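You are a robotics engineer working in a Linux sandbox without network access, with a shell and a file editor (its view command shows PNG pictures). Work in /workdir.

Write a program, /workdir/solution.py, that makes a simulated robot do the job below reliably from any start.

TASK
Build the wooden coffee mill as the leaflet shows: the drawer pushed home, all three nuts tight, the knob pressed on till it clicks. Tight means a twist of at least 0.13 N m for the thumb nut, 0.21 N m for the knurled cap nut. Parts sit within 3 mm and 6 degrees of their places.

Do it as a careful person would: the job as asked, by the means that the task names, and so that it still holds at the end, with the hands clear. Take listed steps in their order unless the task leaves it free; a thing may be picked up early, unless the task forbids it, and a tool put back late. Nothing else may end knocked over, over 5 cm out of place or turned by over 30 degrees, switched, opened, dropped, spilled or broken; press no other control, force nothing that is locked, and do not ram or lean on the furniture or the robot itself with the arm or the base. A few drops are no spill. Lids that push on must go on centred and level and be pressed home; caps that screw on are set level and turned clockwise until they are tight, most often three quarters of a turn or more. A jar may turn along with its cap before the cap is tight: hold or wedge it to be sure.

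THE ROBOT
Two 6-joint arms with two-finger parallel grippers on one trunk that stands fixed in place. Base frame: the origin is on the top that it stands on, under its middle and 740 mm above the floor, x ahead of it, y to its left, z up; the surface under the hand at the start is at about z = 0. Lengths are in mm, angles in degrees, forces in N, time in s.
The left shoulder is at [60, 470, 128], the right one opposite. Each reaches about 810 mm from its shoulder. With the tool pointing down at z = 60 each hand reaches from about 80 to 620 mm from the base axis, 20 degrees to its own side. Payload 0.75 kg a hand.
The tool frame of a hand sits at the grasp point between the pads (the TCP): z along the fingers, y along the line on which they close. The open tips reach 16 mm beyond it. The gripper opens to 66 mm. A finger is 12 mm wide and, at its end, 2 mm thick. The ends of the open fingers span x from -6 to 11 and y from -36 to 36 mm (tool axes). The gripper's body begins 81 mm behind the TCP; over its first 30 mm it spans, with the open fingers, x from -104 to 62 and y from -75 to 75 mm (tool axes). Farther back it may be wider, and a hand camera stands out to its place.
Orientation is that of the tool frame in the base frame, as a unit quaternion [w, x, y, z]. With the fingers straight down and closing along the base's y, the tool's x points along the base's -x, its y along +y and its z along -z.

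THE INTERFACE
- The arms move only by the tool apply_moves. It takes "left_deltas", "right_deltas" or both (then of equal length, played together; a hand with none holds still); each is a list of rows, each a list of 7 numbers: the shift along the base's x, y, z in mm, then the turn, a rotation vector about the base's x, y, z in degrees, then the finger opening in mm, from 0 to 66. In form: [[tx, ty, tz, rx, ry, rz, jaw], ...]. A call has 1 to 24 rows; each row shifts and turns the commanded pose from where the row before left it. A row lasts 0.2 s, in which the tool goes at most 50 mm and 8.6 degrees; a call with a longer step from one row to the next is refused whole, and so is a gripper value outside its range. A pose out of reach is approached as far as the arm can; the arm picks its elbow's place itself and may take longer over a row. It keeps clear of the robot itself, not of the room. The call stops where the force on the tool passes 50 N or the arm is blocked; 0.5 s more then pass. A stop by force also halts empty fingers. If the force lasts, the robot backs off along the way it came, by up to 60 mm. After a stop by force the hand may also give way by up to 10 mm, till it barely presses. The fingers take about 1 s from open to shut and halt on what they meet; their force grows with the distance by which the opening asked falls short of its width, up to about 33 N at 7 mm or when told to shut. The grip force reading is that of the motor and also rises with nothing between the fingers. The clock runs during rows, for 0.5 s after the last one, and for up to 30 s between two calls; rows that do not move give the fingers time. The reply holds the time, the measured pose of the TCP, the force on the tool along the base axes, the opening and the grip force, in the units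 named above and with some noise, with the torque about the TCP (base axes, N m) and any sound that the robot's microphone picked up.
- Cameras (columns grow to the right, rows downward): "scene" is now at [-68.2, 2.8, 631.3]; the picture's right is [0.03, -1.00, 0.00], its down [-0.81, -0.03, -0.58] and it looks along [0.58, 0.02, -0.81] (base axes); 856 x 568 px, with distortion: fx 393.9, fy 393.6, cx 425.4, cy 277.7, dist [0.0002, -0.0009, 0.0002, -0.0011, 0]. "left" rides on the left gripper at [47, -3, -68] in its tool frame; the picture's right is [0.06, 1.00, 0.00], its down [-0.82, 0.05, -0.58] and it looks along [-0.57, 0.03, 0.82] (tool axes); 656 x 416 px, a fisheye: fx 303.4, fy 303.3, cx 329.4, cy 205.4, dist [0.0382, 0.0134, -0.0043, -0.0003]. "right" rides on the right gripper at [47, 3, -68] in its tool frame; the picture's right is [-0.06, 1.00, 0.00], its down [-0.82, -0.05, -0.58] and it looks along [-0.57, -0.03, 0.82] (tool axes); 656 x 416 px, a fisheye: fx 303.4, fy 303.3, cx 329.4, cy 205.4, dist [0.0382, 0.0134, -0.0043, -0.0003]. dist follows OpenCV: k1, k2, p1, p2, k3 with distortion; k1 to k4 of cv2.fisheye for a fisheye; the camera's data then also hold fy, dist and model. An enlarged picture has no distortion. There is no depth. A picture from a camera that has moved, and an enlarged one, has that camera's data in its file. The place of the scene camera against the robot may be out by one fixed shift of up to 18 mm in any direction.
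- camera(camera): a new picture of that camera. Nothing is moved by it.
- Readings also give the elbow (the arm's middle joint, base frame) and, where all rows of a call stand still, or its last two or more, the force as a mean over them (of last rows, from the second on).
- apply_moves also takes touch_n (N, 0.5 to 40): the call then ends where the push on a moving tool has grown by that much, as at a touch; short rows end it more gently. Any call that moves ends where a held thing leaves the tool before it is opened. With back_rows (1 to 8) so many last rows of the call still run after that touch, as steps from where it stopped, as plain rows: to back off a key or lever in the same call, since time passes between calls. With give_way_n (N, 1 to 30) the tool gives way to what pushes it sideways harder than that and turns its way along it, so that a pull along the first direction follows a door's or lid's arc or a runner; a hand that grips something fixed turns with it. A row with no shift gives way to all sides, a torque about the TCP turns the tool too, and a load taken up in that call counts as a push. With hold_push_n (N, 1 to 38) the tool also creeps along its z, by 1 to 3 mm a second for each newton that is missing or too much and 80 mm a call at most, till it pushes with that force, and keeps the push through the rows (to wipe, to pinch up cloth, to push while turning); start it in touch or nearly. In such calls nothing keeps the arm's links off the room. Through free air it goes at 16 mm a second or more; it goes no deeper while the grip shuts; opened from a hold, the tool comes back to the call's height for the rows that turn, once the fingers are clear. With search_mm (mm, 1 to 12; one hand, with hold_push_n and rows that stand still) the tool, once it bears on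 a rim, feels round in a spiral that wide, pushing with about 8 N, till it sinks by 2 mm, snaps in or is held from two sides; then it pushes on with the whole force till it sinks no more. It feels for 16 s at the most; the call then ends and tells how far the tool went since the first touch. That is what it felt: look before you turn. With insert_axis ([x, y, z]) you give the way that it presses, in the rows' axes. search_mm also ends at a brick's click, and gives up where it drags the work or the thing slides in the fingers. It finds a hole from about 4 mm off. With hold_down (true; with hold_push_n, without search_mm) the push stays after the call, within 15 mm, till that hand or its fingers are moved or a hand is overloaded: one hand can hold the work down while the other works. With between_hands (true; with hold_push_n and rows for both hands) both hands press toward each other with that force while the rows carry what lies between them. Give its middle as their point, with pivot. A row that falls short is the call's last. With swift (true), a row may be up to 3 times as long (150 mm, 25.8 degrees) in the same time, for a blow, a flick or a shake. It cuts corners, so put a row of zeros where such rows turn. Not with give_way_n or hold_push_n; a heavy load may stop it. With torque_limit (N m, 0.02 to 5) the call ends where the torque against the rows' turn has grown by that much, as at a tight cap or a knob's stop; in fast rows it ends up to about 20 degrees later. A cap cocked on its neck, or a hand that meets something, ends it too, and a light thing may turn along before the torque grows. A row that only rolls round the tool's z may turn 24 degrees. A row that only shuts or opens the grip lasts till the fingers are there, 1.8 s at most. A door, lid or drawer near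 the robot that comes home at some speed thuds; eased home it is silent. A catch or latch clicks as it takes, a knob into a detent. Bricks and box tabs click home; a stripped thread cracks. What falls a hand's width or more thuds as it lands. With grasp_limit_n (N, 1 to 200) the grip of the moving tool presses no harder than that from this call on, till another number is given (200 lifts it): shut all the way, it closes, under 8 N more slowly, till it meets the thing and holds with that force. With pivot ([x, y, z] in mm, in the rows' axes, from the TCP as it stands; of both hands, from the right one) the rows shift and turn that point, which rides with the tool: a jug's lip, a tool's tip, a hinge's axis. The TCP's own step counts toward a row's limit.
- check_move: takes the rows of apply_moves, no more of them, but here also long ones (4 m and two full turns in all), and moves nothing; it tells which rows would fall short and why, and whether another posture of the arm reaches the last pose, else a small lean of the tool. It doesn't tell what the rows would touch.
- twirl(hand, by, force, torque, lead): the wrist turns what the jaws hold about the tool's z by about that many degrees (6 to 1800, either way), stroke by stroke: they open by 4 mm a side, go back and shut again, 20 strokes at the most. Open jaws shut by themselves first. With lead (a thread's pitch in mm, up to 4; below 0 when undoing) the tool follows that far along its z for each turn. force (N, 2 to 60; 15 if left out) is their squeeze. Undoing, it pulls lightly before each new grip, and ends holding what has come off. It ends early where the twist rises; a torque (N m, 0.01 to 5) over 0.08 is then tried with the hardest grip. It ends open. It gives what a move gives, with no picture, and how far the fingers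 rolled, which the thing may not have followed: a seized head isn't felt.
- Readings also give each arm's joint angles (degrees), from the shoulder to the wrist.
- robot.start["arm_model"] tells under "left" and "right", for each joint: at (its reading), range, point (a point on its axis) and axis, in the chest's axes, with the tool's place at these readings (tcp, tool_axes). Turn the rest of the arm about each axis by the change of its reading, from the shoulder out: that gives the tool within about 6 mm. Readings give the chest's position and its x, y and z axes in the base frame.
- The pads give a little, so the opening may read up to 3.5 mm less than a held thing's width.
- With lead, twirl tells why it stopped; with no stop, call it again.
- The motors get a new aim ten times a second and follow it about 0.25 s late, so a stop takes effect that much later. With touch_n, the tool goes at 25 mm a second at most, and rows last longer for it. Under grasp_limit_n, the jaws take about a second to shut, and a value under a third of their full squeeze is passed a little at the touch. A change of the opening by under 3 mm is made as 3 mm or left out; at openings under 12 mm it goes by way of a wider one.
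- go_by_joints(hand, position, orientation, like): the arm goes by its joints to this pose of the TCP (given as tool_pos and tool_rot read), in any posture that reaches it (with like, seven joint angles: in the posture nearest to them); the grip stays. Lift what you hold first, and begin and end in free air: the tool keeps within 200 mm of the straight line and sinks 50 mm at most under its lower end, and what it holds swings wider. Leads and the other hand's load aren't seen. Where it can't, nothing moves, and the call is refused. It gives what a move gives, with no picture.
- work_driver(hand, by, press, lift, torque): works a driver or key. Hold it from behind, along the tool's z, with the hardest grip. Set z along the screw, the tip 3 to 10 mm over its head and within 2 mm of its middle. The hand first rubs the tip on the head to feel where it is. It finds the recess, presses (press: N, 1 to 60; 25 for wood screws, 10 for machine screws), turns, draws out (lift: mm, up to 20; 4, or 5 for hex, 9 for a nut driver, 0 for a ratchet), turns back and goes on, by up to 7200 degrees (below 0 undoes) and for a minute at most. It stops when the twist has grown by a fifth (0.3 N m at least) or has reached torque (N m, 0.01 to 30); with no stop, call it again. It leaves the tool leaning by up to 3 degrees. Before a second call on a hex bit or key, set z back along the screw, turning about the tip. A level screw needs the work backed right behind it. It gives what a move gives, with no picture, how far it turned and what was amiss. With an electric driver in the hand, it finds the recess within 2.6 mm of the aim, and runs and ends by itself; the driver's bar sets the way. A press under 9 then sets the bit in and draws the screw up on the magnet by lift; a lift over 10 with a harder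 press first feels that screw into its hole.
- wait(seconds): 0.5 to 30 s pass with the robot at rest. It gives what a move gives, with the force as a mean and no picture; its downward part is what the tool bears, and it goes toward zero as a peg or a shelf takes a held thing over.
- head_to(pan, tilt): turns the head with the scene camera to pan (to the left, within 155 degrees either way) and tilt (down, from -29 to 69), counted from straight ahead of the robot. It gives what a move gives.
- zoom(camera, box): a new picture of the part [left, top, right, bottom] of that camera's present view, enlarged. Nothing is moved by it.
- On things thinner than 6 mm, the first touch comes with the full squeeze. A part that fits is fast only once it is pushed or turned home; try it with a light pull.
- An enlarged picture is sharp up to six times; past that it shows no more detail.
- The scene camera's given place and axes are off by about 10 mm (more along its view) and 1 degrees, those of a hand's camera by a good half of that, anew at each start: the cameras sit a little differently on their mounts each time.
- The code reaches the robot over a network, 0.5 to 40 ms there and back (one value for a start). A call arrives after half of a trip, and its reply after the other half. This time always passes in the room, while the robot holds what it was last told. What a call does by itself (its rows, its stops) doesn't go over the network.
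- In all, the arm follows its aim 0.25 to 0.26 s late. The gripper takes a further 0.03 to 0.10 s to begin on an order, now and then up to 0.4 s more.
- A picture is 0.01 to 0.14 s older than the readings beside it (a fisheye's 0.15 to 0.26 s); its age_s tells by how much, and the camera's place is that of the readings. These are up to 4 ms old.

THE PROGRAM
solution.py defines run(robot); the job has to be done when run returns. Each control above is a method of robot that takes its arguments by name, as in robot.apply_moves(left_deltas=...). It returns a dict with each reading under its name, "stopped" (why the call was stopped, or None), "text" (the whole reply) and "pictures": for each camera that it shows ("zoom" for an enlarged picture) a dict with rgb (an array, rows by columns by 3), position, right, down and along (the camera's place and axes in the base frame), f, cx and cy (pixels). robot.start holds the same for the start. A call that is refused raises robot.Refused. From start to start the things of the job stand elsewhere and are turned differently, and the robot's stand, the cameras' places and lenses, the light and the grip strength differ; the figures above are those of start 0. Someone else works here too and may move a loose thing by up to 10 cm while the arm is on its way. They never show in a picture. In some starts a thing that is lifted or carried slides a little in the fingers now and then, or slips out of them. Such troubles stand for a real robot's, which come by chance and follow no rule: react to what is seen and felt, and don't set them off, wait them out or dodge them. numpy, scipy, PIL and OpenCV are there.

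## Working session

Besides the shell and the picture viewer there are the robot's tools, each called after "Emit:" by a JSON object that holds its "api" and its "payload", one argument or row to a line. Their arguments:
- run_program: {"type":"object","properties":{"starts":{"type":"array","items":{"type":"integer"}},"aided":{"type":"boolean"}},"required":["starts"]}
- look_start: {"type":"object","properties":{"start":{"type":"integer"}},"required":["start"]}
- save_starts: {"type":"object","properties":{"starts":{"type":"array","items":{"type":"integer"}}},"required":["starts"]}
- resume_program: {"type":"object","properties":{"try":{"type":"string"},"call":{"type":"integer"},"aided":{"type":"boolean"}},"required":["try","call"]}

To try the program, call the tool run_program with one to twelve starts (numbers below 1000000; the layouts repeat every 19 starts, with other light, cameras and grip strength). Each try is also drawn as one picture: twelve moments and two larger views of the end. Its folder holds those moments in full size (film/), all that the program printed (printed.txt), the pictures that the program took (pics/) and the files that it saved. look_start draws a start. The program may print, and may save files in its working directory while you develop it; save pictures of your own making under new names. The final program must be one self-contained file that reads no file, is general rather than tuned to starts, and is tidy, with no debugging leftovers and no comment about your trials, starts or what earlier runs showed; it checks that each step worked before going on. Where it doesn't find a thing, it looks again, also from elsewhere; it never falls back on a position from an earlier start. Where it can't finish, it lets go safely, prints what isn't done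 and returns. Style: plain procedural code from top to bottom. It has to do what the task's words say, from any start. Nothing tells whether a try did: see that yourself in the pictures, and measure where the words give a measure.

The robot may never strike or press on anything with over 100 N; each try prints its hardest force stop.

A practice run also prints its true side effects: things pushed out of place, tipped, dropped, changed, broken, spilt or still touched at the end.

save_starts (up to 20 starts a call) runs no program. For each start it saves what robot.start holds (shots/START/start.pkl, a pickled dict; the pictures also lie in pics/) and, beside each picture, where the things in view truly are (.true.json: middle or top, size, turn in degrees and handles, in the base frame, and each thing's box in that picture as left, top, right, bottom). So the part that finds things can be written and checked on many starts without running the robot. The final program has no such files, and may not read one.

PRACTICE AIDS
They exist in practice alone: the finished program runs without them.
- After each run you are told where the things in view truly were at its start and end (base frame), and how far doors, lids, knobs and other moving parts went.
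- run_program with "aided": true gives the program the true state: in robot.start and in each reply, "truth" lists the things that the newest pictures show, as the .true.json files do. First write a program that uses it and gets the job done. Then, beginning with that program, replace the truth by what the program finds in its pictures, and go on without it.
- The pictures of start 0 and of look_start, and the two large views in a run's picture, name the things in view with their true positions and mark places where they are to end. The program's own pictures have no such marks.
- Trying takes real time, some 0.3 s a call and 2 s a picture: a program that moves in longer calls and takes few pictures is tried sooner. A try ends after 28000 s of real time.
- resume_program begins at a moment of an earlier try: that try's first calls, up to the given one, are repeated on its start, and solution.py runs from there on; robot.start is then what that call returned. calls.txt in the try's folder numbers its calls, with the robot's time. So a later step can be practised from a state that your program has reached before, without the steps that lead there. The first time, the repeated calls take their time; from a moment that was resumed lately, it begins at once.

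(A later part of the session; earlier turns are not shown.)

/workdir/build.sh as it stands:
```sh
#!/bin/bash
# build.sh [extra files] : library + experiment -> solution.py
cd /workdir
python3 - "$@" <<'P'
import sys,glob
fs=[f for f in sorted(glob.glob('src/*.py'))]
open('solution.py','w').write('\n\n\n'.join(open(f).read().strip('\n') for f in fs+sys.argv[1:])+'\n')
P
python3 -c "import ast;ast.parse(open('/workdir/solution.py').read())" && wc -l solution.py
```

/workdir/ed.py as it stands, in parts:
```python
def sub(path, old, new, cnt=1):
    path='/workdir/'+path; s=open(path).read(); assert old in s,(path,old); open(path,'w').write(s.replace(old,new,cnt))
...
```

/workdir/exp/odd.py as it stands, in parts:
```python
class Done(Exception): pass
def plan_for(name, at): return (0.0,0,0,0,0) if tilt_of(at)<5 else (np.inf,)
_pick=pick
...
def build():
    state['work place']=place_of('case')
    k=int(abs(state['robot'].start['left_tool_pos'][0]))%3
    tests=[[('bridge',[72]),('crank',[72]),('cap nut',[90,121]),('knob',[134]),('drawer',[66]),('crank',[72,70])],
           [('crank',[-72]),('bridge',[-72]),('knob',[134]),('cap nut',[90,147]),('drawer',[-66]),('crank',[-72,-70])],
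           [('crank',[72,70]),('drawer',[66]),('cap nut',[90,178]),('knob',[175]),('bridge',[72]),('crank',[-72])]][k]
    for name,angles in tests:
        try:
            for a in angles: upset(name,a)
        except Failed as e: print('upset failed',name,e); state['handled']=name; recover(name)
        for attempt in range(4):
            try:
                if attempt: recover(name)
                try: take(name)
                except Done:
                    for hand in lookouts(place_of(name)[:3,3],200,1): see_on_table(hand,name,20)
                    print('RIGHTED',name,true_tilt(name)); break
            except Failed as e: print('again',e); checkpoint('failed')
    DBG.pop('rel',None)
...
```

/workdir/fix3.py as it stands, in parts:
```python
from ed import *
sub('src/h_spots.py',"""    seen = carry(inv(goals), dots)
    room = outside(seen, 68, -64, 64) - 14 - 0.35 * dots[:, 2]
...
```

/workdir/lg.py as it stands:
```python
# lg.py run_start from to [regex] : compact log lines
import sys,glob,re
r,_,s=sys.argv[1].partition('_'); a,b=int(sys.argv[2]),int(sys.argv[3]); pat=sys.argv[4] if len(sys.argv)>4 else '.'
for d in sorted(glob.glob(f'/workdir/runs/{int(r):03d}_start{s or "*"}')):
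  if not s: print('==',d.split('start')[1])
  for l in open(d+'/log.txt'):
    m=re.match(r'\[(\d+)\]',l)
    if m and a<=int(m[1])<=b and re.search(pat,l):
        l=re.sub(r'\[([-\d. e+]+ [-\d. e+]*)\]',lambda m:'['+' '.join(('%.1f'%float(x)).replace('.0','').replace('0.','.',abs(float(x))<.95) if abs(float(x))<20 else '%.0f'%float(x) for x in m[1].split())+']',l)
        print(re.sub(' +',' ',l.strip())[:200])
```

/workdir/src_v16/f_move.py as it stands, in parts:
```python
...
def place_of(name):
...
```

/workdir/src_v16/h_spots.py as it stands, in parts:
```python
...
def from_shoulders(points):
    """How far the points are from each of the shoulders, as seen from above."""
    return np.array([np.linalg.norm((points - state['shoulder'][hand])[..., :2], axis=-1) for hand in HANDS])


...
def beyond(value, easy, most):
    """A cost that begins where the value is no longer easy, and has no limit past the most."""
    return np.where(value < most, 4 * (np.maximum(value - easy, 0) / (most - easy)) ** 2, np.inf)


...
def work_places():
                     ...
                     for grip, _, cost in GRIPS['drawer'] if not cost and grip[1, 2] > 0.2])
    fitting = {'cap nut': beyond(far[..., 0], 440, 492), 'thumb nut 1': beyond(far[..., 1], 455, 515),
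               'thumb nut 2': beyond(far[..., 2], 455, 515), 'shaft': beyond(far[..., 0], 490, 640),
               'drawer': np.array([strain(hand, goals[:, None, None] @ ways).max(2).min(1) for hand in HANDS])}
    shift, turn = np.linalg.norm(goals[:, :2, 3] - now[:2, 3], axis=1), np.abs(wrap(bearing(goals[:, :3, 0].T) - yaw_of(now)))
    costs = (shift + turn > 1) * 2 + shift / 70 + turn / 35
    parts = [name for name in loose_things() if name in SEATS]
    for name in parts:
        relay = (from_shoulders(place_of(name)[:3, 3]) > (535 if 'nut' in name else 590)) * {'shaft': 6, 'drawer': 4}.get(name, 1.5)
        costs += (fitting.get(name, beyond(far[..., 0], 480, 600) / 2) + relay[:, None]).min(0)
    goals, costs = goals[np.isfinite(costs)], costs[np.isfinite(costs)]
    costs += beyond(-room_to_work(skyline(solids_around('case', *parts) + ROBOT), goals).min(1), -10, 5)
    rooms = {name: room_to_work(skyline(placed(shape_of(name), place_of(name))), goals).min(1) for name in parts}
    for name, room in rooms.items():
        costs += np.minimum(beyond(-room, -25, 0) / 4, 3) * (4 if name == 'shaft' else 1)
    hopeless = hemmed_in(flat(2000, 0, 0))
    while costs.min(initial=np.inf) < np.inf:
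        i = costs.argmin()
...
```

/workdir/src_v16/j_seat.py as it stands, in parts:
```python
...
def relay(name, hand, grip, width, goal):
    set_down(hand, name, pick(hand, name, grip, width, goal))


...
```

Emit:
{"api": "resume_program", "payload": {
  "try": "041_start70",
  "call": 373,
  "aided": true
}}

```text
start 70: the program ran to its end; ended at 755 s after 69 calls; force stops 0; side effects: none; picture: runs/044_start70/film.png
truly, at the start (base frame, mm): mill case middle [351.0, -136.0, 72.0], turned -98.0 degrees; burr shaft middle [157.0, -209.0, 49.0], turned -136.0 degrees; ring burr middle [479.0, -178.0, 3.0], turned 106.0 degrees; mill hopper middle [458.0, 65.0, 19.0], turned -11.0 degrees; bearing bridge middle [168.0, -1.0, -1.0], turned -20.0 degrees; nylon collar middle [364.0, -37.0, 0.0], turned 113.0 degrees; notched wheel middle [219.0, -76.0, -2.0], turned -93.0 degrees; mill crank middle [330.0, -311.0, 6.0], turned -166.0 degrees; mill drawer middle [253.0, -463.0, 14.0], turned 54.0 degrees; thumb nut middle [254.0, 112.0, 0.0], turned -112.0 degrees; thumb nut middle [267.0, 49.0, 0.0], turned 172.0 degrees; knurled cap nut middle [427.0, -359.0, 3.0], turned 146.0 degrees; crank knob middle [488.0, -98.0, 8.0], turned 33.0 degrees; shaft block middle [436.0, -17.0, 2.0], turned -96.0 degrees; leaflet middle [651.0, -95.0, 126.0], turned -101.0 degrees
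truly, at the end (base frame, mm): mill case middle [335.0, -138.0, 72.0], turned -31.0 degrees; burr shaft middle [335.0, -138.0, 130.0], turned -151.0 degrees; ring burr middle [335.0, -138.0, 91.0], turned -31.0 degrees; mill hopper middle [335.0, -138.0, 99.0], turned -63.0 degrees; bearing bridge middle [335.0, -138.0, 135.0], turned 149.0 degrees; nylon collar middle [364.0, -37.0, 0.0], turned 113.0 degrees; notched wheel middle [219.0, -76.0, -2.0], turned -93.0 degrees; mill crank middle [363.0, -286.0, 6.0], turned -132.0 degrees; mill drawer middle [322.0, -158.0, 26.0], turned -31.0 degrees; thumb nut middle [254.0, 112.0, 0.0], turned -112.0 degrees; thumb nut middle [267.0, 49.0, 0.0], turned 172.0 degrees; knurled cap nut middle [427.0, -359.0, 3.0], turned 146.0 degrees; crank knob middle [468.0, -285.0, 8.0], turned 16.0 degrees
[442] END collar [ -27.2  101.5 -146.3] yaw 0.0 tilt 0 @442 wheel [-131.4   -6.6 -159. ] yaw 0.0 tilt 0 @442 crank [  80.2 -146.9 -169. ] yaw -161.0 tilt 0 @442 thumb nut- [-104.6  125.3 -146. ] yaw 0.0 tilt 0 @442 cap nut [ 192.7 -142.1 -182.4] yaw 0.0 tilt 0 @442 knob [ 149.7 -126.8 -182.6] yaw 0.0 tilt 82 @442 drawer [-0.8  0.2 -0. ] yaw 0.0 tilt 0 @442
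[442] real time 686 {'apply_moves': (45, 111), 'go_by_joints': (2, 4), 'zoom': (14, 18), 'head_to': (1, 1), 'camera': (7, 11)} began 00:39:13
```

```bash
cd /workdir && python3 - <<'P'
from ed import *
sub('src/h_spots.py',"""        relay = (from_shoulders(place_of(name)[:3, 3]) > (535 if 'nut' in name else 590)) * {'shaft': 6, 'drawer': 4}.get(name, 1.5)
        costs += (fitting.get(name, beyond(far[..., 0], 480, 600) / 2) + relay[:, None]).min(0)""",
"""        too_far = from_shoulders(place_of(name)[:3, 3]) > (535 if 'nut' in name else 590)
        detours = too_far * {'shaft': 6, 'drawer': 4}.get(name, 1.5)
        costs += (fitting.get(name, beyond(far[..., 0], 480, 600) / 2) + detours[:, None]).min(0)""")
s=open('exp/odd.py').read()
s=s.replace("(0.0,0,0,0,0)","(0.0,0,np.eye(4),0,0)")
a=s.index("    tests=[["); b=s.index("    for name,angles")
s=s[:a]+"""    tests=[[('cap nut',[90,121]),('knob',[134]),('thumb nut 1',[90]),('wheel',[90]),('collar',[90])],
           [('knob',[134]),('cap nut',[90,147]),('ring',[90]),('collar',[90,178]),('thumb nut 1',[90,178])],
           [('cap nut',[90,178]),('knob',[175]),('wheel',[90,178]),('drawer',[66])]][k]
"""+s[b:]
open('exp/odd.py','w').write(s)
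P
./build.sh exp/debug.py exp/full.py exp/odd.py && python3 chk.py; rm -rf runs/03*/pics runs/04[0-3]*/pics
```

```text
2783 solution.py
unused ['finger_solids', 'finger_screen', 'Image', 'begin', 'restore', 'again']
```

Emit:
{"api": "run_program", "payload": {
  "starts": [0,1,2,4,13],
  "aided": true
}}

```text
start 0: the program ran to its end; ended at 2727 s after 1162 calls; force stops 0; side effects: none; picture: runs/045_start0/film.png
truly, at the start (base frame, mm): mill case middle [362.0, -84.0, 78.0], turned 114.0 degrees; burr shaft middle [281.0, 112.0, 56.0], turned 138.0 degrees; ring burr middle [194.0, 269.0, 9.0], turned 91.0 degrees; mill hopper middle [511.0, 220.0, 25.0], turned -118.0 degrees; bearing bridge middle [380.0, 194.0, 5.0], turned 107.0 degrees; nylon collar middle [343.0, -357.0, 6.0], turned -111.0 degrees; notched wheel middle [197.0, 53.0, 4.0], turned 173.0 degrees; mill crank middle [176.0, -228.0, 12.0], turned 77.0 degrees; mill drawer middle [504.0, -402.0, 20.0], turned -108.0 degrees; thumb nut middle [388.0, 295.0, 6.0], turned 55.0 degrees; thumb nut middle [515.0, -85.0, 6.0], turned -132.0 degrees; knurled cap nut middle [487.0, -142.0, 9.0], turned 137.0 degrees; crank knob middle [272.0, 50.0, 14.0], turned 156.0 degrees; shaft block middle [452.0, 61.0, 8.0], turned -92.0 degrees; leaflet middle [660.0, -91.0, 132.0], turned -93.0 degrees
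truly, at the end (base frame, mm): mill case middle [362.0, -84.0, 78.0], turned 114.0 degrees; mill hopper middle [511.0, 220.0, 25.0], turned -118.0 degrees; nylon collar middle [343.0, -357.0, 6.0], turned -111.0 degrees; mill crank middle [176.0, -228.0, 12.0], turned 77.0 degrees; mill drawer middle [504.0, -402.0, 20.0], turned -108.0 degrees; thumb nut middle [515.0, -85.0, 6.0], turned -132.0 degrees
[83] survey off: ['leaflet 9', 'drawer 8', 'hopper 7', 'collar 7', 'thumb nut 1 6', 'thumb nut 2 7', 'block 6'] case [-1.13 -4.55 -0.73] 249 s
[118] UPSET cap nut 90 seen 90 [(90, [194.0, -102.0, 11.0])]
[657] upset failed cap nut the cap nut is nowhere to be seen
[1161] Stopped: the cap nut is nowhere to be seen. Not done: drawer, shaft, ring, hopper, bridge, thumb nut 1, thumb nut 2, collar, wheel, crank, cap nut, knob
[1162] real time 4282 {'zoom': (515, 989), 'go_by_joints': (6, 4), 'camera': (249, 285), 'head_to': (25, 50), 'apply_moves': (367, 1324)} began 00:52:46

start 1: the program ran to its end; ended at 1593 s after 925 calls; force stops 24, the hardest at 112 N; side effects: none; picture: runs/045_start1/film.png
truly, at the start (base frame, mm): mill case middle [301.0, -37.0, 73.0], turned -100.0 degrees; burr shaft middle [83.0, 108.0, 50.0], turned -167.0 degrees; ring burr middle [338.0, 248.0, 4.0], turned 170.0 degrees; mill hopper middle [478.0, 229.0, 20.0], turned -78.0 degrees; bearing bridge middle [165.0, -2.0, 0.0], turned 139.0 degrees; nylon collar middle [317.0, 94.0, 1.0], turned -74.0 degrees; notched wheel middle [156.0, -95.0, -1.0], turned 166.0 degrees; mill crank middle [259.0, -141.0, 7.0], turned -177.0 degrees; mill drawer middle [349.0, -273.0, 15.0], turned 1.0 degrees; thumb nut middle [574.0, 317.0, 1.0], turned -109.0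 degrees; thumb nut middle [140.0, 198.0, 1.0], turned -82.0 degrees; knurled cap nut middle [134.0, -271.0, 4.0], turned 64.0 degrees; crank knob middle [212.0, -409.0, 9.0], turned 32.0 degrees; leaflet middle [544.0, -204.0, 127.0], turned -95.0 degrees; shaft block middle [423.0, 77.0, 3.0], turned -100.0 degrees
truly, at the end (base frame, mm): mill case middle [301.0, -37.0, 73.0], turned -100.0 degrees; mill hopper middle [478.0, 229.0, 20.0], turned -78.0 degrees; mill crank middle [259.0, -141.0, 7.0], turned -177.0 degrees; mill drawer middle [349.0, -273.0, 15.0], turned 1.0 degrees; crank knob middle [178.0, -207.0, 14.0], turned -158.0 degrees; leaflet middle [544.0, -204.0, 127.0], turned -95.0 degrees
[61] survey off: ['leaflet 8'] case [-0.12  0.2  -0.22] 158 s
[97] UPSET cap nut 90 seen 90 [(89, [43.0, -163.0, 6.0])]
[99] upset failed cap nut the cap nut is not where it was
[128] RIGHTED cap nut [(0, [45.0, -163.0, 4.0])]
[153] UPSET knob 134 seen 83 [(135, [178.0, -207.0, 14.0])]
[156] again the knob is not where it was
[180] again the knob is not where it was
[204] again the knob is not where it was
[229] again the knob is not where it was
[254] UPSET thumb nut 1 90 seen 0 [(0, [574.0, 317.0, 1.0]), (0, [576.0, 317.0, 30.0]), (90, [452.0, 360.0, 5.0]), (0, [140.0, 198.0, 1.0])]
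[257] again the thumb nut 1 is not where it was
[270] again the thumb nut 1 is not where it was
[282] again the thumb nut 1 is not where it was
[294] again the thumb nut 1 is not where it was
[621] upset failed wheel the wheel is nowhere to be seen
[924] Stopped: the wheel is nowhere to be seen. Not done: drawer, shaft, ring, hopper, bridge, thumb nut 1, thumb nut 2, collar, wheel, crank, cap nut, knob
[925] real time 2227 {'head_to': (33, 53), 'zoom': (285, 404), 'apply_moves': (371, 932), 'go_by_joints': (60, 35), 'camera': (176, 184)} began 00:52:45

start 2: the program ran to its end; ended at 456 s after 265 calls; force stops 0; side effects: none; picture: runs/045_start2/film.png
truly, at the start (base frame, mm): mill case middle [353.0, 4.0, 73.0], turned -104.0 degrees; burr shaft middle [165.0, 131.0, 50.0], turned -166.0 degrees; ring burr middle [410.0, 223.0, 4.0], turned 71.0 degrees; mill hopper middle [357.0, 414.0, 20.0], turned 90.0 degrees; bearing bridge middle [154.0, -39.0, 0.0], turned 97.0 degrees; nylon collar middle [210.0, 58.0, 1.0], turned -100.0 degrees; notched wheel middle [513.0, 77.0, -1.0], turned -146.0 degrees; mill crank middle [339.0, -300.0, 7.0], turned 158.0 degrees; mill drawer middle [103.0, -203.0, 15.0], turned -112.0 degrees; thumb nut middle [534.0, 230.0, 1.0], turned 40.0 degrees; thumb nut middle [348.0, 243.0, 1.0], turned -163.0 degrees; knurled cap nut middle [534.0, -91.0, 4.0], turned -149.0 degrees; crank knob middle [231.0, -362.0, 9.0], turned -105.0 degrees; shaft block middle [431.0, 149.0, 3.0], turned -88.0 degrees; leaflet middle [671.0, 9.0, 127.0], turned -89.0 degrees
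truly, at the end (base frame, mm): 
[79] survey off: ['leaflet 6'] case [-0.71  0.48  0.42] 215 s
[115] UPSET cap nut 90 seen 90 [(90, [419.0, -254.0, 6.0])]
[146] UPSET cap nut 178 seen 0 [(178, [422.0, -255.0, 4.0])]
[148] RIGHTED cap nut [(178, [422.0, -255.0, 4.0])]
[148] upset failed knob no upset
[177] RIGHTED knob [(82, [231.0, -362.0, 9.0])]
[211] UPSET wheel 90 seen 90 [(0, [513.0, 77.0, -1.0])]
[211] upset failed wheel no upset
[238] RIGHTED wheel [(0, [513.0, 77.0, -1.0])]
[261] UPSET drawer 66 seen 0 [(0, [103.0, -203.0, 15.0])]
[264] RIGHTED drawer [(0, [103.0, -203.0, 15.0])]
[264] The mill is built.
[265] real time 610 {'camera': (18, 21), 'zoom': (83, 122), 'apply_moves': (143, 300), 'go_by_joints': (13, 10), 'head_to': (8, 8)} began 00:52:43

start 4: the program ran to its end; ended at 4114 s after 1916 calls; force stops 0; side effects: none; picture: runs/045_start4/film.png
truly, at the start (base frame, mm): mill case middle [283.0, 98.0, 70.0], turned -109.0 degrees; burr shaft middle [378.0, -143.0, 48.0], turned 95.0 degrees; ring burr middle [350.0, 287.0, 2.0], turned -151.0 degrees; mill hopper middle [502.0, 252.0, 17.0], turned 163.0 degrees; bearing bridge middle [88.0, 93.0, -3.0], turned -30.0 degrees; nylon collar middle [143.0, -343.0, -1.0], turned -37.0 degrees; notched wheel middle [94.0, -219.0, -3.0], turned -13.0 degrees; mill crank middle [316.0, -104.0, 5.0], turned 66.0 degrees; mill drawer middle [459.0, -283.0, 12.0], turned 57.0 degrees; thumb nut middle [512.0, 99.0, -1.0], turned -123.0 degrees; thumb nut middle [267.0, 303.0, -1.0], turned 131.0 degrees; knurled cap nut middle [330.0, -296.0, 2.0], turned -113.0 degrees; crank knob middle [156.0, -136.0, 6.0], turned 92.0 degrees; shaft block middle [443.0, 166.0, 0.0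], turned -97.0 degrees; leaflet middle [657.0, 39.0, 125.0], turned -97.0 degrees
truly, at the end (base frame, mm): mill case middle [283.0, 98.0, 70.0], turned -109.0 degrees; burr shaft middle [378.0, -143.0, 48.0], turned 95.0 degrees; ring burr middle [356.0, 392.0, 2.0], turned -30.0 degrees; mill hopper middle [502.0, 252.0, 17.0], turned 163.0 degrees; bearing bridge middle [88.0, 93.0, -3.0], turned -30.0 degrees; nylon collar middle [143.0, -343.0, -1.0], turned -37.0 degrees; notched wheel middle [94.0, -219.0, -3.0], turned -13.0 degrees; mill crank middle [316.0, -104.0, 5.0], turned 66.0 degrees; mill drawer middle [459.0, -283.0, 12.0], turned 57.0 degrees; thumb nut middle [512.0, 99.0, -1.0], turned -123.0 degrees; thumb nut middle [432.0, 347.0, -1.0], turned 125.0 degrees; knurled cap nut middle [309.0, -236.0, 3.0], turned 43.0 degrees; crank knob middle [223.0, -105.0, 12.0], turned -143.0 degrees; shaft block middle [443.0, 166.0, 0.0], turned -97.0 degrees
[70] survey off: ['drawer 6'] case [ 2.41 -0.97  0.25] 199 s
[95] UPSET knob 134 seen 83 [(135, [223.0, -105.0, 12.0])]
[98] again the knob is not where it was
[125] again the knob is not where it was
[152] again the knob is not where it was
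[179] again the knob is not where it was
[266] UPSET cap nut 90 seen 90 [(89, [312.0, -236.0, 3.0])]
[302] UPSET cap nut 147 seen 147 [(149, [312.0, -236.0, 2.0])]
[323] again the cap nut is not where it was
[745] again the cap nut is nowhere to be seen
[1191] again the cap nut is nowhere to be seen
[1607] again the cap nut is nowhere to be seen
[1640] UPSET ring 90 seen 179 [(92, [295.0, 392.0, 19.0])]
[1721] again no grip brings the ring into the mill
[1741] again the ring slipped from the fingers
[1839] RIGHTED ring [(0, [356.0, 392.0, 2.0])]
[1848] upset failed collar the fingers do not get round the collar
[1858] RIGHTED collar [(0, [143.0, -343.0, -1.0])]
[1889] UPSET thumb nut 1 90 seen 90 [(0, [267.0, 304.0, -1.0]), (1, [267.0, 303.0, 27.0]), (0, [512.0, 99.0, -1.0]), (90, [429.0, 346.0, 3.0])]
[1889] upset failed thumb nut 1 no upset
[1915] RIGHTED thumb nut 1 [(0, [267.0, 304.0, -1.0]), (1, [267.0, 303.0, 27.0]), (0, [512.0, 99.0, -1.0]), (0, [432.0, 347.0, -1.0])]
[1915] The mill is built.
[1916] real time 6403 {'head_to': (45, 94), 'camera': (334, 368), 'apply_moves': (717, 2057), 'go_by_joints': (29, 21), 'zoom': (791, 1534)} began 00:53:04

start 13: the program ran to its end; ended at 2621 s after 1134 calls; force stops 0; side effects: none; picture: runs/045_start13/film.png
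truly, at the start (base frame, mm): mill case middle [351.0, -136.0, 72.0], turned -98.0 degrees; burr shaft middle [157.0, -209.0, 49.0], turned -136.0 degrees; ring burr middle [479.0, -179.0, 3.0], turned 106.0 degrees; mill hopper middle [458.0, 65.0, 19.0], turned -11.0 degrees; bearing bridge middle [168.0, -1.0, -1.0], turned -20.0 degrees; nylon collar middle [364.0, -37.0, 0.0], turned 113.0 degrees; notched wheel middle [219.0, -76.0, -2.0], turned -93.0 degrees; mill crank middle [330.0, -311.0, 6.0], turned -166.0 degrees; mill drawer middle [253.0, -463.0, 14.0], turned 54.0 degrees; thumb nut middle [254.0, 112.0, 0.0], turned -112.0 degrees; thumb nut middle [267.0, 49.0, 0.0], turned 172.0 degrees; knurled cap nut middle [427.0, -359.0, 3.0], turned 146.0 degrees; crank knob middle [488.0, -98.0, 8.0], turned 33.0 degrees; shaft block middle [436.0, -17.0, 2.0], turned -96.0 degrees; leaflet middle [651.0, -95.0, 126.0], turned -101.0 degrees
truly, at the end (base frame, mm): mill case middle [351.0, -136.0, 72.0], turned -98.0 degrees; ring burr middle [479.0, -179.0, 3.0], turned 106.0 degrees; mill hopper middle [458.0, 65.0, 19.0], turned -11.0 degrees; mill crank middle [330.0, -311.0, 6.0], turned -166.0 degrees; mill drawer middle [253.0, -463.0, 14.0], turned 54.0 degrees; knurled cap nut middle [410.0, -374.0, 5.0], turned -90.0 degrees; crank knob middle [470.0, -289.0, 13.0], turned 58.0 degrees
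[91] survey off: ['leaflet 10', 'cap nut 6'] case [-4.28  0.27 -0.37] 242 s
[91] upset failed knob no upset
[109] again no grip brings the knob into the mill
[141] again no grip brings the knob into the mill
[176] RIGHTED knob [(0, [470.0, -289.0, 13.0])]
[641] upset failed cap nut the cap nut is nowhere to be seen
[1133] Stopped: the cap nut is nowhere to be seen. Not done: drawer, shaft, ring, hopper, bridge, thumb nut 1, thumb nut 2, collar, wheel, crank, cap nut, knob
[1134] real time 4074 {'go_by_joints': (6, 4), 'apply_moves': (389, 1229), 'zoom': (480, 961), 'camera': (225, 260), 'head_to': (34, 74)} began 00:52:45
```

```bash
cd /workdir; python3 lg.py 45_1 0 925 'STOPPED|PRINT' | cut -c1-220 | head -50
```

```text
[61] PRINT survey off: ['leaflet 8'] case [-.1 .2 -.2] 158 s
[97] PRINT UPSET cap nut 90 seen 90 [(89, [43.0, -163.0, 6.0])]
[99] PRINT upset failed cap nut the cap nut is not where it was
[128] PRINT RIGHTED cap nut [(0, [45.0, -163.0, 4.0])]
[153] PRINT UPSET knob 134 seen 83 [(135, [178.0, -207.0, 14.0])]
[156] PRINT again the knob is not where it was
[180] PRINT again the knob is not where it was
[204] PRINT again the knob is not where it was
[229] PRINT again the knob is not where it was
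[254] PRINT UPSET thumb nut 1 90 seen 0 [(0, [574.0, 317.0, 1.0]), (0, [576.0, 317.0, 30.0]), (90, [452.0, 360.0, 5.0]), (0, [140.0, 198.0, 1.0])]
[257] PRINT again the thumb nut 1 is not where it was
[270] PRINT again the thumb nut 1 is not where it was
[282] PRINT again the thumb nut 1 is not where it was
[294] PRINT again the thumb nut 1 is not where it was
[402] STOPPED apply_moves stopped in row 6 (right hand): the force on the tool passed its limit at 62 N (the readings are from after the stop); the commanded pose is now the measured one
[405] STOPPED apply_moves stopped in row 3 (right hand): the force on the tool passed its limit at 80 N (the readings are from after the stop); the commanded pose is now the measured one
[408] STOPPED apply_moves stopped in row 3 (right hand): the force on the tool passed its limit at 62 N (the readings are from after the stop); the commanded pose is now the measured one
[456] STOPPED apply_moves stopped in row 5 (right hand): the force on the tool passed its limit at 67 N (the readings are from after the stop); the commanded pose is now the measured one
[459] STOPPED apply_moves stopped in row 3 (right hand): the force on the tool passed its limit at 62 N (the readings are from after the stop); the commanded pose is now the measured one
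[462] STOPPED apply_moves stopped in row 3 (right hand): the force on the tool passed its limit at 79 N (the readings are from after the stop); the commanded pose is now the measured one
[573] STOPPED apply_moves stopped in row 19 (right hand): the force on the tool passed its limit at 95 N (the readings are from after the stop); the commanded pose is now the measured one
[576] STOPPED apply_moves stopped in row 3 (right hand): the force on the tool passed its limit at 61 N (the readings are from after the stop); the commanded pose is now the measured one
[579] STOPPED apply_moves stopped in row 3 (right hand): the force on the tool passed its limit at 78 N (the readings are from after the stop); the commanded pose is now the measured one
[585] STOPPED apply_moves stopped in row 7 (right hand): the force on the tool passed its limit at 82 N (the readings are from after the stop); the commanded pose is now the measured one
[588] STOPPED apply_moves stopped in row 2 (right hand): the force on the tool passed its limit at 62 N (the readings are from after the stop); the commanded pose is now the measured one
[591] STOPPED apply_moves stopped in row 2 (right hand): the force on the tool passed its limit at 72 N (the readings are from after the stop); the commanded pose is now the measured one
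[621] PRINT upset failed wheel the wheel is nowhere to be seen
[707] STOPPED apply_moves stopped in row 6 (right hand): the force on the tool passed its limit at 68 N (the readings are from after the stop); the commanded pose is now the measured one
[710] STOPPED apply_moves stopped in row 3 (right hand): the force on the tool passed its limit at 61 N (the readings are from after the stop); the commanded pose is now the measured one
[713] STOPPED apply_moves stopped in row 3 (right hand): the force on the tool passed its limit at 60 N (the readings are from after the stop); the commanded pose is now the measured one
[767] STOPPED apply_moves stopped in row 6 (right hand): the force on the tool passed its limit at 78 N (the readings are from after the stop); the commanded pose is now the measured one
[770] STOPPED apply_moves stopped in row 3 (right hand): the force on the tool passed its limit at 62 N (the readings are from after the stop); the commanded pose is now the measured one
[773] STOPPED apply_moves stopped in row 3 (right hand): the force on the tool passed its limit at 82 N (the readings are from after the stop); the commanded pose is now the measured one
[873] STOPPED apply_moves stopped in row 19 (right hand): the force on the tool passed its limit at 78 N (the readings are from after the stop); the commanded pose is now the measured one
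[876] STOPPED apply_moves stopped in row 3 (right hand): the force on the tool passed its limit at 81 N (the readings are from after the stop); the commanded pose is now the measured one
[879] STOPPED apply_moves stopped in row 3 (right hand): the force on the tool passed its limit at 83 N (the readings are from after the stop); the commanded pose is now the measured one
[885] STOPPED apply_moves stopped in row 7 (right hand): the force on the tool passed its limit at 112 N (the readings are from after the stop); the commanded pose is now the measured one
[888] STOPPED apply_moves stopped in row 2 (right hand): the force on the tool passed its limit at 66 N (the readings are from after the stop); the commanded pose is now the measured one
[891] STOPPED apply_moves stopped in row 2 (right hand): the force on the tool passed its limit at 63 N (the readings are from after the stop); the commanded pose is now the measured one
[924] PRINT Stopped: the wheel is nowhere to be seen. Not done: drawer, shaft, ring, hopper, bridge, thumb nut 1, thumb nut 2, collar, wheel, crank, cap nut, knob
[925] PRINT real time 2227 {'head_to': (33, 53), 'zoom': (285, 404), 'apply_moves': (371, 932), 'go_by_joints': (60, 35), 'camera': (176, 184)} began 00:52:45
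```

```bash
cd /workdir && sed -n '/^def lookouts/,/^def calibrate_arms/p' src/g_look.py; sed -n '/^def play/,$p' src/e_arm.py
```

```text
def lookouts(point, far=220, count=3, pitches=(0, 15, 30, 45), hand=None, suits=lambda camera: True):
    """Takes a hand, by default the nearer, to one pose after another from which its camera sees this point."""
    for hand in [hand] if hand else [nearer_hand(point), other(nearer_hand(point))]:
        park(other(hand))
        for T in look_poses(hand, point, far, count, pitches, suits):
            try:
                travel(hand, T)
            except Failed:
                continue
            if state['jaw'][hand] < 66:
                set_jaw(hand, 66)
            yield hand
            count -= 1
        if not count:
            return


def solve_offsets(sightings):
    """The joints' offsets and the case's place that best explain all the sightings of the case."""
    def misses(x):
        offsets = dict(zip(HANDS, x[:18].reshape(2, 9)))
        errors = np.array([arm_pose(hand, angles, offsets[hand]) @ seen for hand, angles, seen in sightings])
        errors = inv(flat(x[18], x[19], 80, x[20])) @ errors @ pose(80 * Z)
        return np.r_[(x[:18].reshape(2, 9) / [2, 2, 2, 2, 2, 2, 2, 2, 10]).ravel(), errors[:, :3, 3].ravel() / 0.6,
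                     Rotation.from_matrix(errors[:, :3, :3]).as_rotvec(degrees=True).ravel() / 0.15]

    case = place_of('case')
    first = np.r_[state['offsets']['left'], state['offsets']['right'], case[:2, 3], yaw_of(case)]
    x = optimize.least_squares(misses, first, loss='soft_l1', max_nfev=40).x
    state['offsets'] = dict(zip(HANDS, x[:18].reshape(2, 9)))
    note_place('case', at=flat(x[18], x[19], 0, x[20]))


def shows_front(view, at):
    """How much speaks for the drawer's opening being where it would be with the case at this pose."""
    points, tangents = visible_edges(SHAPES['case'], at, view)
    front = (np.abs(points[:, 0]) < 32) & (points[:, 1] < 0) & (np.abs(points[:, 2] - 42) < 28)
    pixels, normals = edge_pixels(view, at, points[front], tangents[front])
    return (agreement(view, pixels, normals, 0.8 * pixels_per_mm(view, at[:3, 3])) - 0.55).sum()


def calibrate_arms():
def play(hand, rows, **options):
    """Plays rows of any number. A stop takes the push out of both arms."""
    for first in range(0, len(rows), 24):
        deltas = [[*map(float, row), float(state['jaw'][hand])] for row in rows[first:first + 24]]
        reply = ask('apply_moves', **{hand + '_deltas': deltas}, **options)
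        for row in rows[first:first + 24]:
            state['command'][hand] = nudge(state['command'][hand], row)
        if reply['stopped'] or 'out of reach' in reply['text']:
            for either in HANDS:
                relax(either)
            if 'left the tool' in reply['text'] and held_by(hand):
                raise Failed(f'the {held_by(hand)} slipped from the fingers')
            break
    return reply


def command_angles(hand, commands):
    """Takes the command through these joint angles."""
    poses, rows = [state['command'][hand], *arm_pose(hand, np.array(commands))], []
    for A, B in zip(poses, poses[1:]):
        move = gap(A, B)
        parts = int(max(size(move[:3]) / 49, size(move[3:]) / 8.5)) + 1
        rows += [move / parts] * parts
    return play(hand, rows + [STILL])


def follow(hand, way, step=40.0, keep=1.0):
    """Takes the arm from the first of these joint angles through the others, and takes up its slack as it goes.

    keep is the share that stays, from row to row, of what the command is ahead beyond the slack.
    """
    commands, slack = [], state['slack'][hand]
    ahead = arm_angles(hand, state['command'][hand]) + sag(way[0]) - slack - way[0]
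    for a, b in zip(way, way[1:]):
        poses = arm_pose(hand, np.linspace(a, b, 7))
        moves = np.array([gap(A, B) for A, B in zip(poses, poses[1:])])
        longest = max(np.linalg.norm(moves[:, :3], axis=1).max() / step, np.linalg.norm(moves[:, 3:], axis=1).max() / 7.5)
        count = int(6 * longest) + 1
        for angles in np.linspace(a, b, count + 1)[1:]:
            slack, ahead = np.clip(slack + 3 * (b - a) / count, -friction(angles), friction(angles)), keep * ahead
            commands.append(angles - sag(angles) + slack + ahead)
    state['slack'][hand] = slack
    return command_angles(hand, commands)


def press(hand, angles, force):
    """Sets the command so that the joints, standing at these angles, press the fingertips with this force vector."""
    tips = carry(tool_at(hand, angles + np.vstack([np.zeros(6), 0.1 * np.eye(6)])), [TIP])[:, 0]
    torques = np.degrees((tips[1:] - tips[0]) @ force) / 100
    start = arm_angles(hand, state['command'][hand])
    return command_angles(hand, np.linspace(start, angles - sag(angles) + torques / STIFFNESS, 4)[1:])


def roll(hand, angle, step=23.5, **options):
    """Turns the last joint alone; clockwise as seen from behind the hand."""
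    count = int(abs(angle) / step) + 1
    return play(hand, [np.r_[0, 0, 0, state['command'][hand][:3, 2] * angle / count]] * count + [STILL], **options)
```

```bash
cd /workdir && python3 lg.py 45_1 395 412 '^(?!.*fit )' | cut -c1-200;  python3 lg.py 45_1 570 592 '^(?!.*fit )' | cut -c1-200; python3 lg.py 45_1 294 345 '^(?!.*fit )' | cut -c1-170; sed -n '/^def look_poses/,/^def lookouts/p' src/g_look.py
```

```text
[395] FIT_AT scene wheel [91 -226] 0.15 [91 -220 18.6] 90
[396] FIT_AT scene wheel [664 -688] 0.08 [661 -694 0] 0
[397] FIT_AT scene wheel [678 -592] 0.10 [680 -594 -.2] 0
[398] move right 14 cmd [-234 202 -102] got [-236 200 -96] at [83 -270 131] F [1.7 6.7 3.3] gap 65.9
[400] FIT_AT right wheel [89 -224] 0.05 [92 -220 16.6] 90
[402] STOPPED apply_moves stopped in row 6 (right hand): the force on the tool passed its limit at 62 N (the readings are from after the stop); the commanded pose is now the measured one
[402] TEXT stops so far: 1, the hardest at 62 N | stopped in row 6 (right hand): the force on the tool passed its limit at 62 N (the readings are from after the stop); the commanded pose is now the me
[403] TEXT stops so far: 1, the hardest at 62 N
[404] TEXT stops so far: 1, the hardest at 62 N
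[404] move right 31 cmd [549 -316 -12.1] got [528 -308 53] at [611 -579 184] F [-8.3 2.5 -4.1] gap 65.9
[405] STOPPED apply_moves stopped in row 3 (right hand): the force on the tool passed its limit at 80 N (the readings are from after the stop); the commanded pose is now the measured one
[405] TEXT stops so far: 2, the hardest at 80 N | stopped in row 3 (right hand): the force on the tool passed its limit at 80 N (the readings are from after the stop); the commanded pose is now the me
[406] TEXT stops so far: 2, the hardest at 80 N
[407] TEXT stops so far: 2, the hardest at 80 N
[407] move right 4 cmd [24 -4.2 -81] got [3.7 -3.4 -2.9] at [614 -582 182] F [-11.7 2.1 -6.7] gap 65.9
[408] STOPPED apply_moves stopped in row 3 (right hand): the force on the tool passed its limit at 62 N (the readings are from after the stop); the commanded pose is now the measured one
[408] TEXT stops so far: 3, the hardest at 80 N | stopped in row 3 (right hand): the force on the tool passed its limit at 62 N (the readings are from after the stop); the commanded pose is now the me
[409] TEXT stops so far: 3, the hardest at 80 N
[410] TEXT stops so far: 3, the hardest at 80 N
[410] move right 4 cmd [19.8 -.9 -78] got [2.9 -0 -1] at [617 -582 181] F [-11.3 3 -5.8] gap 65.9
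[411] TEXT stops so far: 3, the hardest at 80 N
[411] move right 8 cmd [-109 -33 -13.3] got [-105 -36 -9.9] at [512 -617 171] F [12 -4.4 .5] gap 65.9
[570] FIT_AT right wheel [687 -593] 0.09 [686 -587 17.8] 90
[571] FIT_AT right wheel [694 -563] 0.07 [677 -569 18.1] 90
[572] FIT_AT right wheel [683 -623] 0.08 [683 -595 .1] 0
[573] STOPPED apply_moves stopped in row 19 (right hand): the force on the tool passed its limit at 95 N (the readings are from after the stop); the commanded pose is now the measured one
[573] TEXT stops so far: 7, the hardest at 95 N | stopped in row 19 (right hand): the force on the tool passed its limit at 95 N (the readings are from after the stop); the commanded pose is now the m
[574] TEXT stops so far: 7, the hardest at 95 N
[575] TEXT stops so far: 7, the hardest at 95 N
[575] move right 20 cmd [186 -243 -44] got [149 -234 45] at [603 -569 215] F [-11.2 2.8 -6.2] gap 65.9
[576] STOPPED apply_moves stopped in row 3 (right hand): the force on the tool passed its limit at 61 N (the readings are from after the stop); the commanded pose is now the measured one
[576] TEXT stops so far: 8, the hardest at 95 N | stopped in row 3 (right hand): the force on the tool passed its limit at 61 N (the readings are from after the stop); the commanded pose is now the me
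[577] TEXT stops so far: 8, the hardest at 95 N
[578] TEXT stops so far: 8, the hardest at 95 N
[578] move right 5 cmd [41 -4.6 -96] got [1.5 0 1.3] at [605 -569 217] F [-.5 1.3 -.5] gap 65.9
[579] STOPPED apply_moves stopped in row 3 (right hand): the force on the tool passed its limit at 78 N (the readings are from after the stop); the commanded pose is now the measured one
[579] TEXT stops so far: 9, the hardest at 95 N | stopped in row 3 (right hand): the force on the tool passed its limit at 78 N (the readings are from after the stop); the commanded pose is now the me
[580] TEXT stops so far: 9, the hardest at 95 N
[581] TEXT stops so far: 9, the hardest at 95 N
[581] move right 5 cmd [39 -4.8 -97] got [2.9 -1.1 -1.2] at [608 -570 216] F [3.8 -.7 -.4] gap 65.9
[582] TEXT stops so far: 9, the hardest at 95 N
[582] move right 9 cmd [-88 -39 -33] got [-87 -39 -32] at [520 -609 183] F [10.9 -4.1 1.7] gap 65.9
[584] FIT_AT right wheel [688 -584] 0.04 [697 -581 17.9] 90
[585] STOPPED apply_moves stopped in row 7 (right hand): the force on the tool passed its limit at 82 N (the readings are from after the stop); the commanded pose is now the measured one
[585] TEXT stops so far: 10, the hardest at 95 N | stopped in row 7 (right hand): the force on the tool passed its limit at 82 N (the readings are from after the stop); the commanded pose is now the m
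[586] TEXT stops so far: 10, the hardest at 95 N
[587] TEXT stops so far: 10, the hardest at 95 N
[587] move right 8 cmd [109 15.5 -62] got [89 8.2 -45] at [610 -601 139] F [1.8 -.3 -.5] gap 65.9
[588] STOPPED apply_moves stopped in row 2 (right hand): the force on the tool passed its limit at 62 N (the readings are from after the stop); the commanded pose is now the measured one
[588] TEXT stops so far: 11, the hardest at 95 N | stopped in row 2 (right hand): the force on the tool passed its limit at 62 N (the readings are from after the stop); the commanded pose is now the m
[589] TEXT stops so far: 11, the hardest at 95 N
[590] TEXT stops so far: 11, the hardest at 95 N
[590] move right 3 cmd [17.2 8 -18.7] got [-2.3 -.9 1.1] at [607 -602 140] F [1.4 -.5 -.8] gap 65.9
[591] STOPPED apply_moves stopped in row 2 (right hand): the force on the tool passed its limit at 72 N (the readings are from after the stop); the commanded pose is now the measured one
[591] TEXT stops so far: 12, the hardest at 95 N | stopped in row 2 (right hand): the force on the tool passed its limit at 72 N (the readings are from after the stop); the commanded pose is now the m
[592] TEXT stops so far: 12, the hardest at 95 N
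[294] PRINT again the thumb nut 1 is not where it was
[294] CHECKPOINT failed resume at 293 522.7
[295] move left 7 cmd [-122 100 102] got [-120 96 104] at [318 471 230] F [6.3 .8 1.3] gap 65.9
[296] move right 18 cmd [-200 352 -171] got [-206 353 -168] at [113 -118 63] F [-1.1 1.3 4.4] gap 48.6
[298] move right 4 cmd [22 15.1 -24] got [22 9.9 -28] at [135 -109 36] F [0 -2.5 2.8] gap 48.6
[300] move right 5 cmd [7.2 7 -7] got [6.5 3.7 -10.9] at [141 -105 25] F [.5 -8.1 2.8] gap 48.6
[301] move right 5 cmd [6.3 5.9 -2.9] got [8.3 6.3 -2.4] at [150 -99 22] F [-.4 -7.3 3] gap 48.6
[302] move right 4 cmd [-.1 -.6 -4] got [.2 .2 -3] at [150 -98 19.3] F [-1.1 -6.8 2.6] gap 48.6
[303] move right 3 cmd [0 0 0] got [.5 1.1 -.2] at [150 -97 19.1] F [1 -5 3.2] gap 34.9 {'grasp_limit_n': 200}
[304] move right 5 cmd [.6 1.4 35] got [-.3 -.7 28] at [150 -98 47] F [.6 .4 -6.1] gap 34.9
[306] move right 24 cmd [-54 -123 -9.1] got [-53 -115 3] at [97 -213 50] F [.4 2.2 3.6] gap 34.9
[307] move right 5 cmd [-1.1 -.3 -11.9] got [-.8 -.1 -12.7] at [96 -213 37] F [.8 3.5 3.1] gap 34.9
[308] move right 5 cmd [.9 -.8 -10.9] got [.7 -.8 -11.2] at [97 -214 26] F [1.1 .6 2.5] gap 34.9
[309] move right 4 cmd [-1.2 .7 -2.9] got [-.7 .6 -1.9] at [96 -213 24] F [1.8 1.7 7.1] gap 34.9
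[310] move right 3 cmd [1.2 -.6 -2.5] got [-.1 -.1 0] at [96 -213 24] F [3 8.9 15.9] gap 34.9
[311] move right 3 cmd [.5 -.2 -2.4] got [-0 -0 -0] at [96 -213 24] F [.2 2.7 19.6] gap 34.9
[314] move right 3 cmd [0 0 0] got [.1 .6 -.5] at [96 -213 23] F [.6 -.8 -1.5] gap 44.8
[315] move right 7 cmd [16.5 26 29] got [16.4 28 32] at [113 -185 55] F [-3.4 -9.2 .8] gap 44.8
[316] move right 16 cmd [202 -289 174] got [207 -284 174] at [319 -469 229] F [5.9 .4 3.3] gap 44.8
[319] FIT_AT scene wheel [92 -230] 0.15 [90 -220 18.6] 90
[320] move right 14 cmd [-235 203 -102] got [-240 198 -99] at [79 -271 130] F [1.4 3.1 3.8] gap 44.8
[321] move right 3 cmd [0 0 0] got [-0 -0 .1] at [79 -271 130] F [1 -.1 -.8] gap 65.9
[323] FIT_AT right wheel [89 -223] 0.06 [89 -216 -1] 0
[324] move right 4 cmd [1.9 9.2 50] got [3.4 9.1 45] at [82 -262 175] F [-.6 -5.3 -5.1] gap 65.9
[326] FIT_AT right wheel [90 -220] 0.06 [85 -228 19.1] 90
[327] move right 5 cmd [-2.4 -10.7 -49] got [-1.8 -8 -46] at [81 -270 129] F [-.2 6.2 3] gap 65.9
[329] FIT_AT right wheel [87 -225] 0.06 [87 -227 17.6] 90
[330] move right 17 cmd [148 -174 26] got [148 -174 24] at [228 -444 153] F [-3.4 .9 -2.9] gap 65.9
[332] FIT_AT right wheel [88 -220] 0.05 [90 -229 18.9] 90
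[333] move right 17 cmd [-148 168 -26] got [-147 167 -24] at [82 -276 129] F [2.7 5.5 3.9] gap 65.9
[335] FIT_AT right wheel [87 -231] 0.06 [93 -220 16.5] 90
[336] move right 14 cmd [239 -195 104] got [236 -195 101] at [318 -471 231] F [-5.2 .7 -6.2] gap 65.9
[341] FIT_AT scene wheel [105 -222] 0.28 [92 -221 18.2] 90
[342] move right 14 cmd [-234 209 -105] got [-231 208 -103] at [86 -263 128] F [1.3 5.2 4] gap 65.9
[344] FIT_AT right wheel [94 -218] 0.05 [87 -228 18.4] 90
[345] move right 13 cmd [234 -208 105] got [233 -204 100] at [319 -467 228] F [-5.8 1.2 -4.6] gap 65.9
def look_poses(hand, point, far, count, pitches, suits):
    """Free and reachable poses, as unlike each other as can be, from which the hand's camera sees this point."""
    toward = bearing(point - state['shoulder'][hand])
    poses = []
    for farther in (0, 60, 120):
        seen = state['mount'][hand][:3, 3] + (far + farther) * unit([-0.33, 0, 1])
        for pitch in pitches:
            for yaw in (0, -40, 40, -85, 85):
                for lean in (0, -15, 15):
                    poses.append(pointing(point, toward + yaw, pitch) @ pose(turn=(lean, 0, 0)) @ pose(-seen))
    poses = np.array(poses)
    angles = angles_for(hand, poses)
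    good = within_reach(angles) & (angles[:, 2] > 35)
    good[good] = clearance(hand_solids(66), poses[good], obstacles(hand), 45.0) > 44
    good &= forearm_room(hand, poses, obstacles(hand), 30.0) > 29
    good[good] = [suits(camera) for camera in poses[good] @ state['mount'][hand]]
    poses, angles, chosen = poses[good], angles[good] * [2, 1, 1, 1, 1, 0.4], [0]
    while len(chosen) < min(count, len(poses)):
        chosen.append(np.linalg.norm(angles[:, None] - angles[chosen], axis=-1).min(1).argmax())
    return poses[chosen] if len(poses) else []


def lookouts(point, far=220, count=3, pitches=(0, 15, 30, 45), hand=None, suits=lambda camera: True):
```

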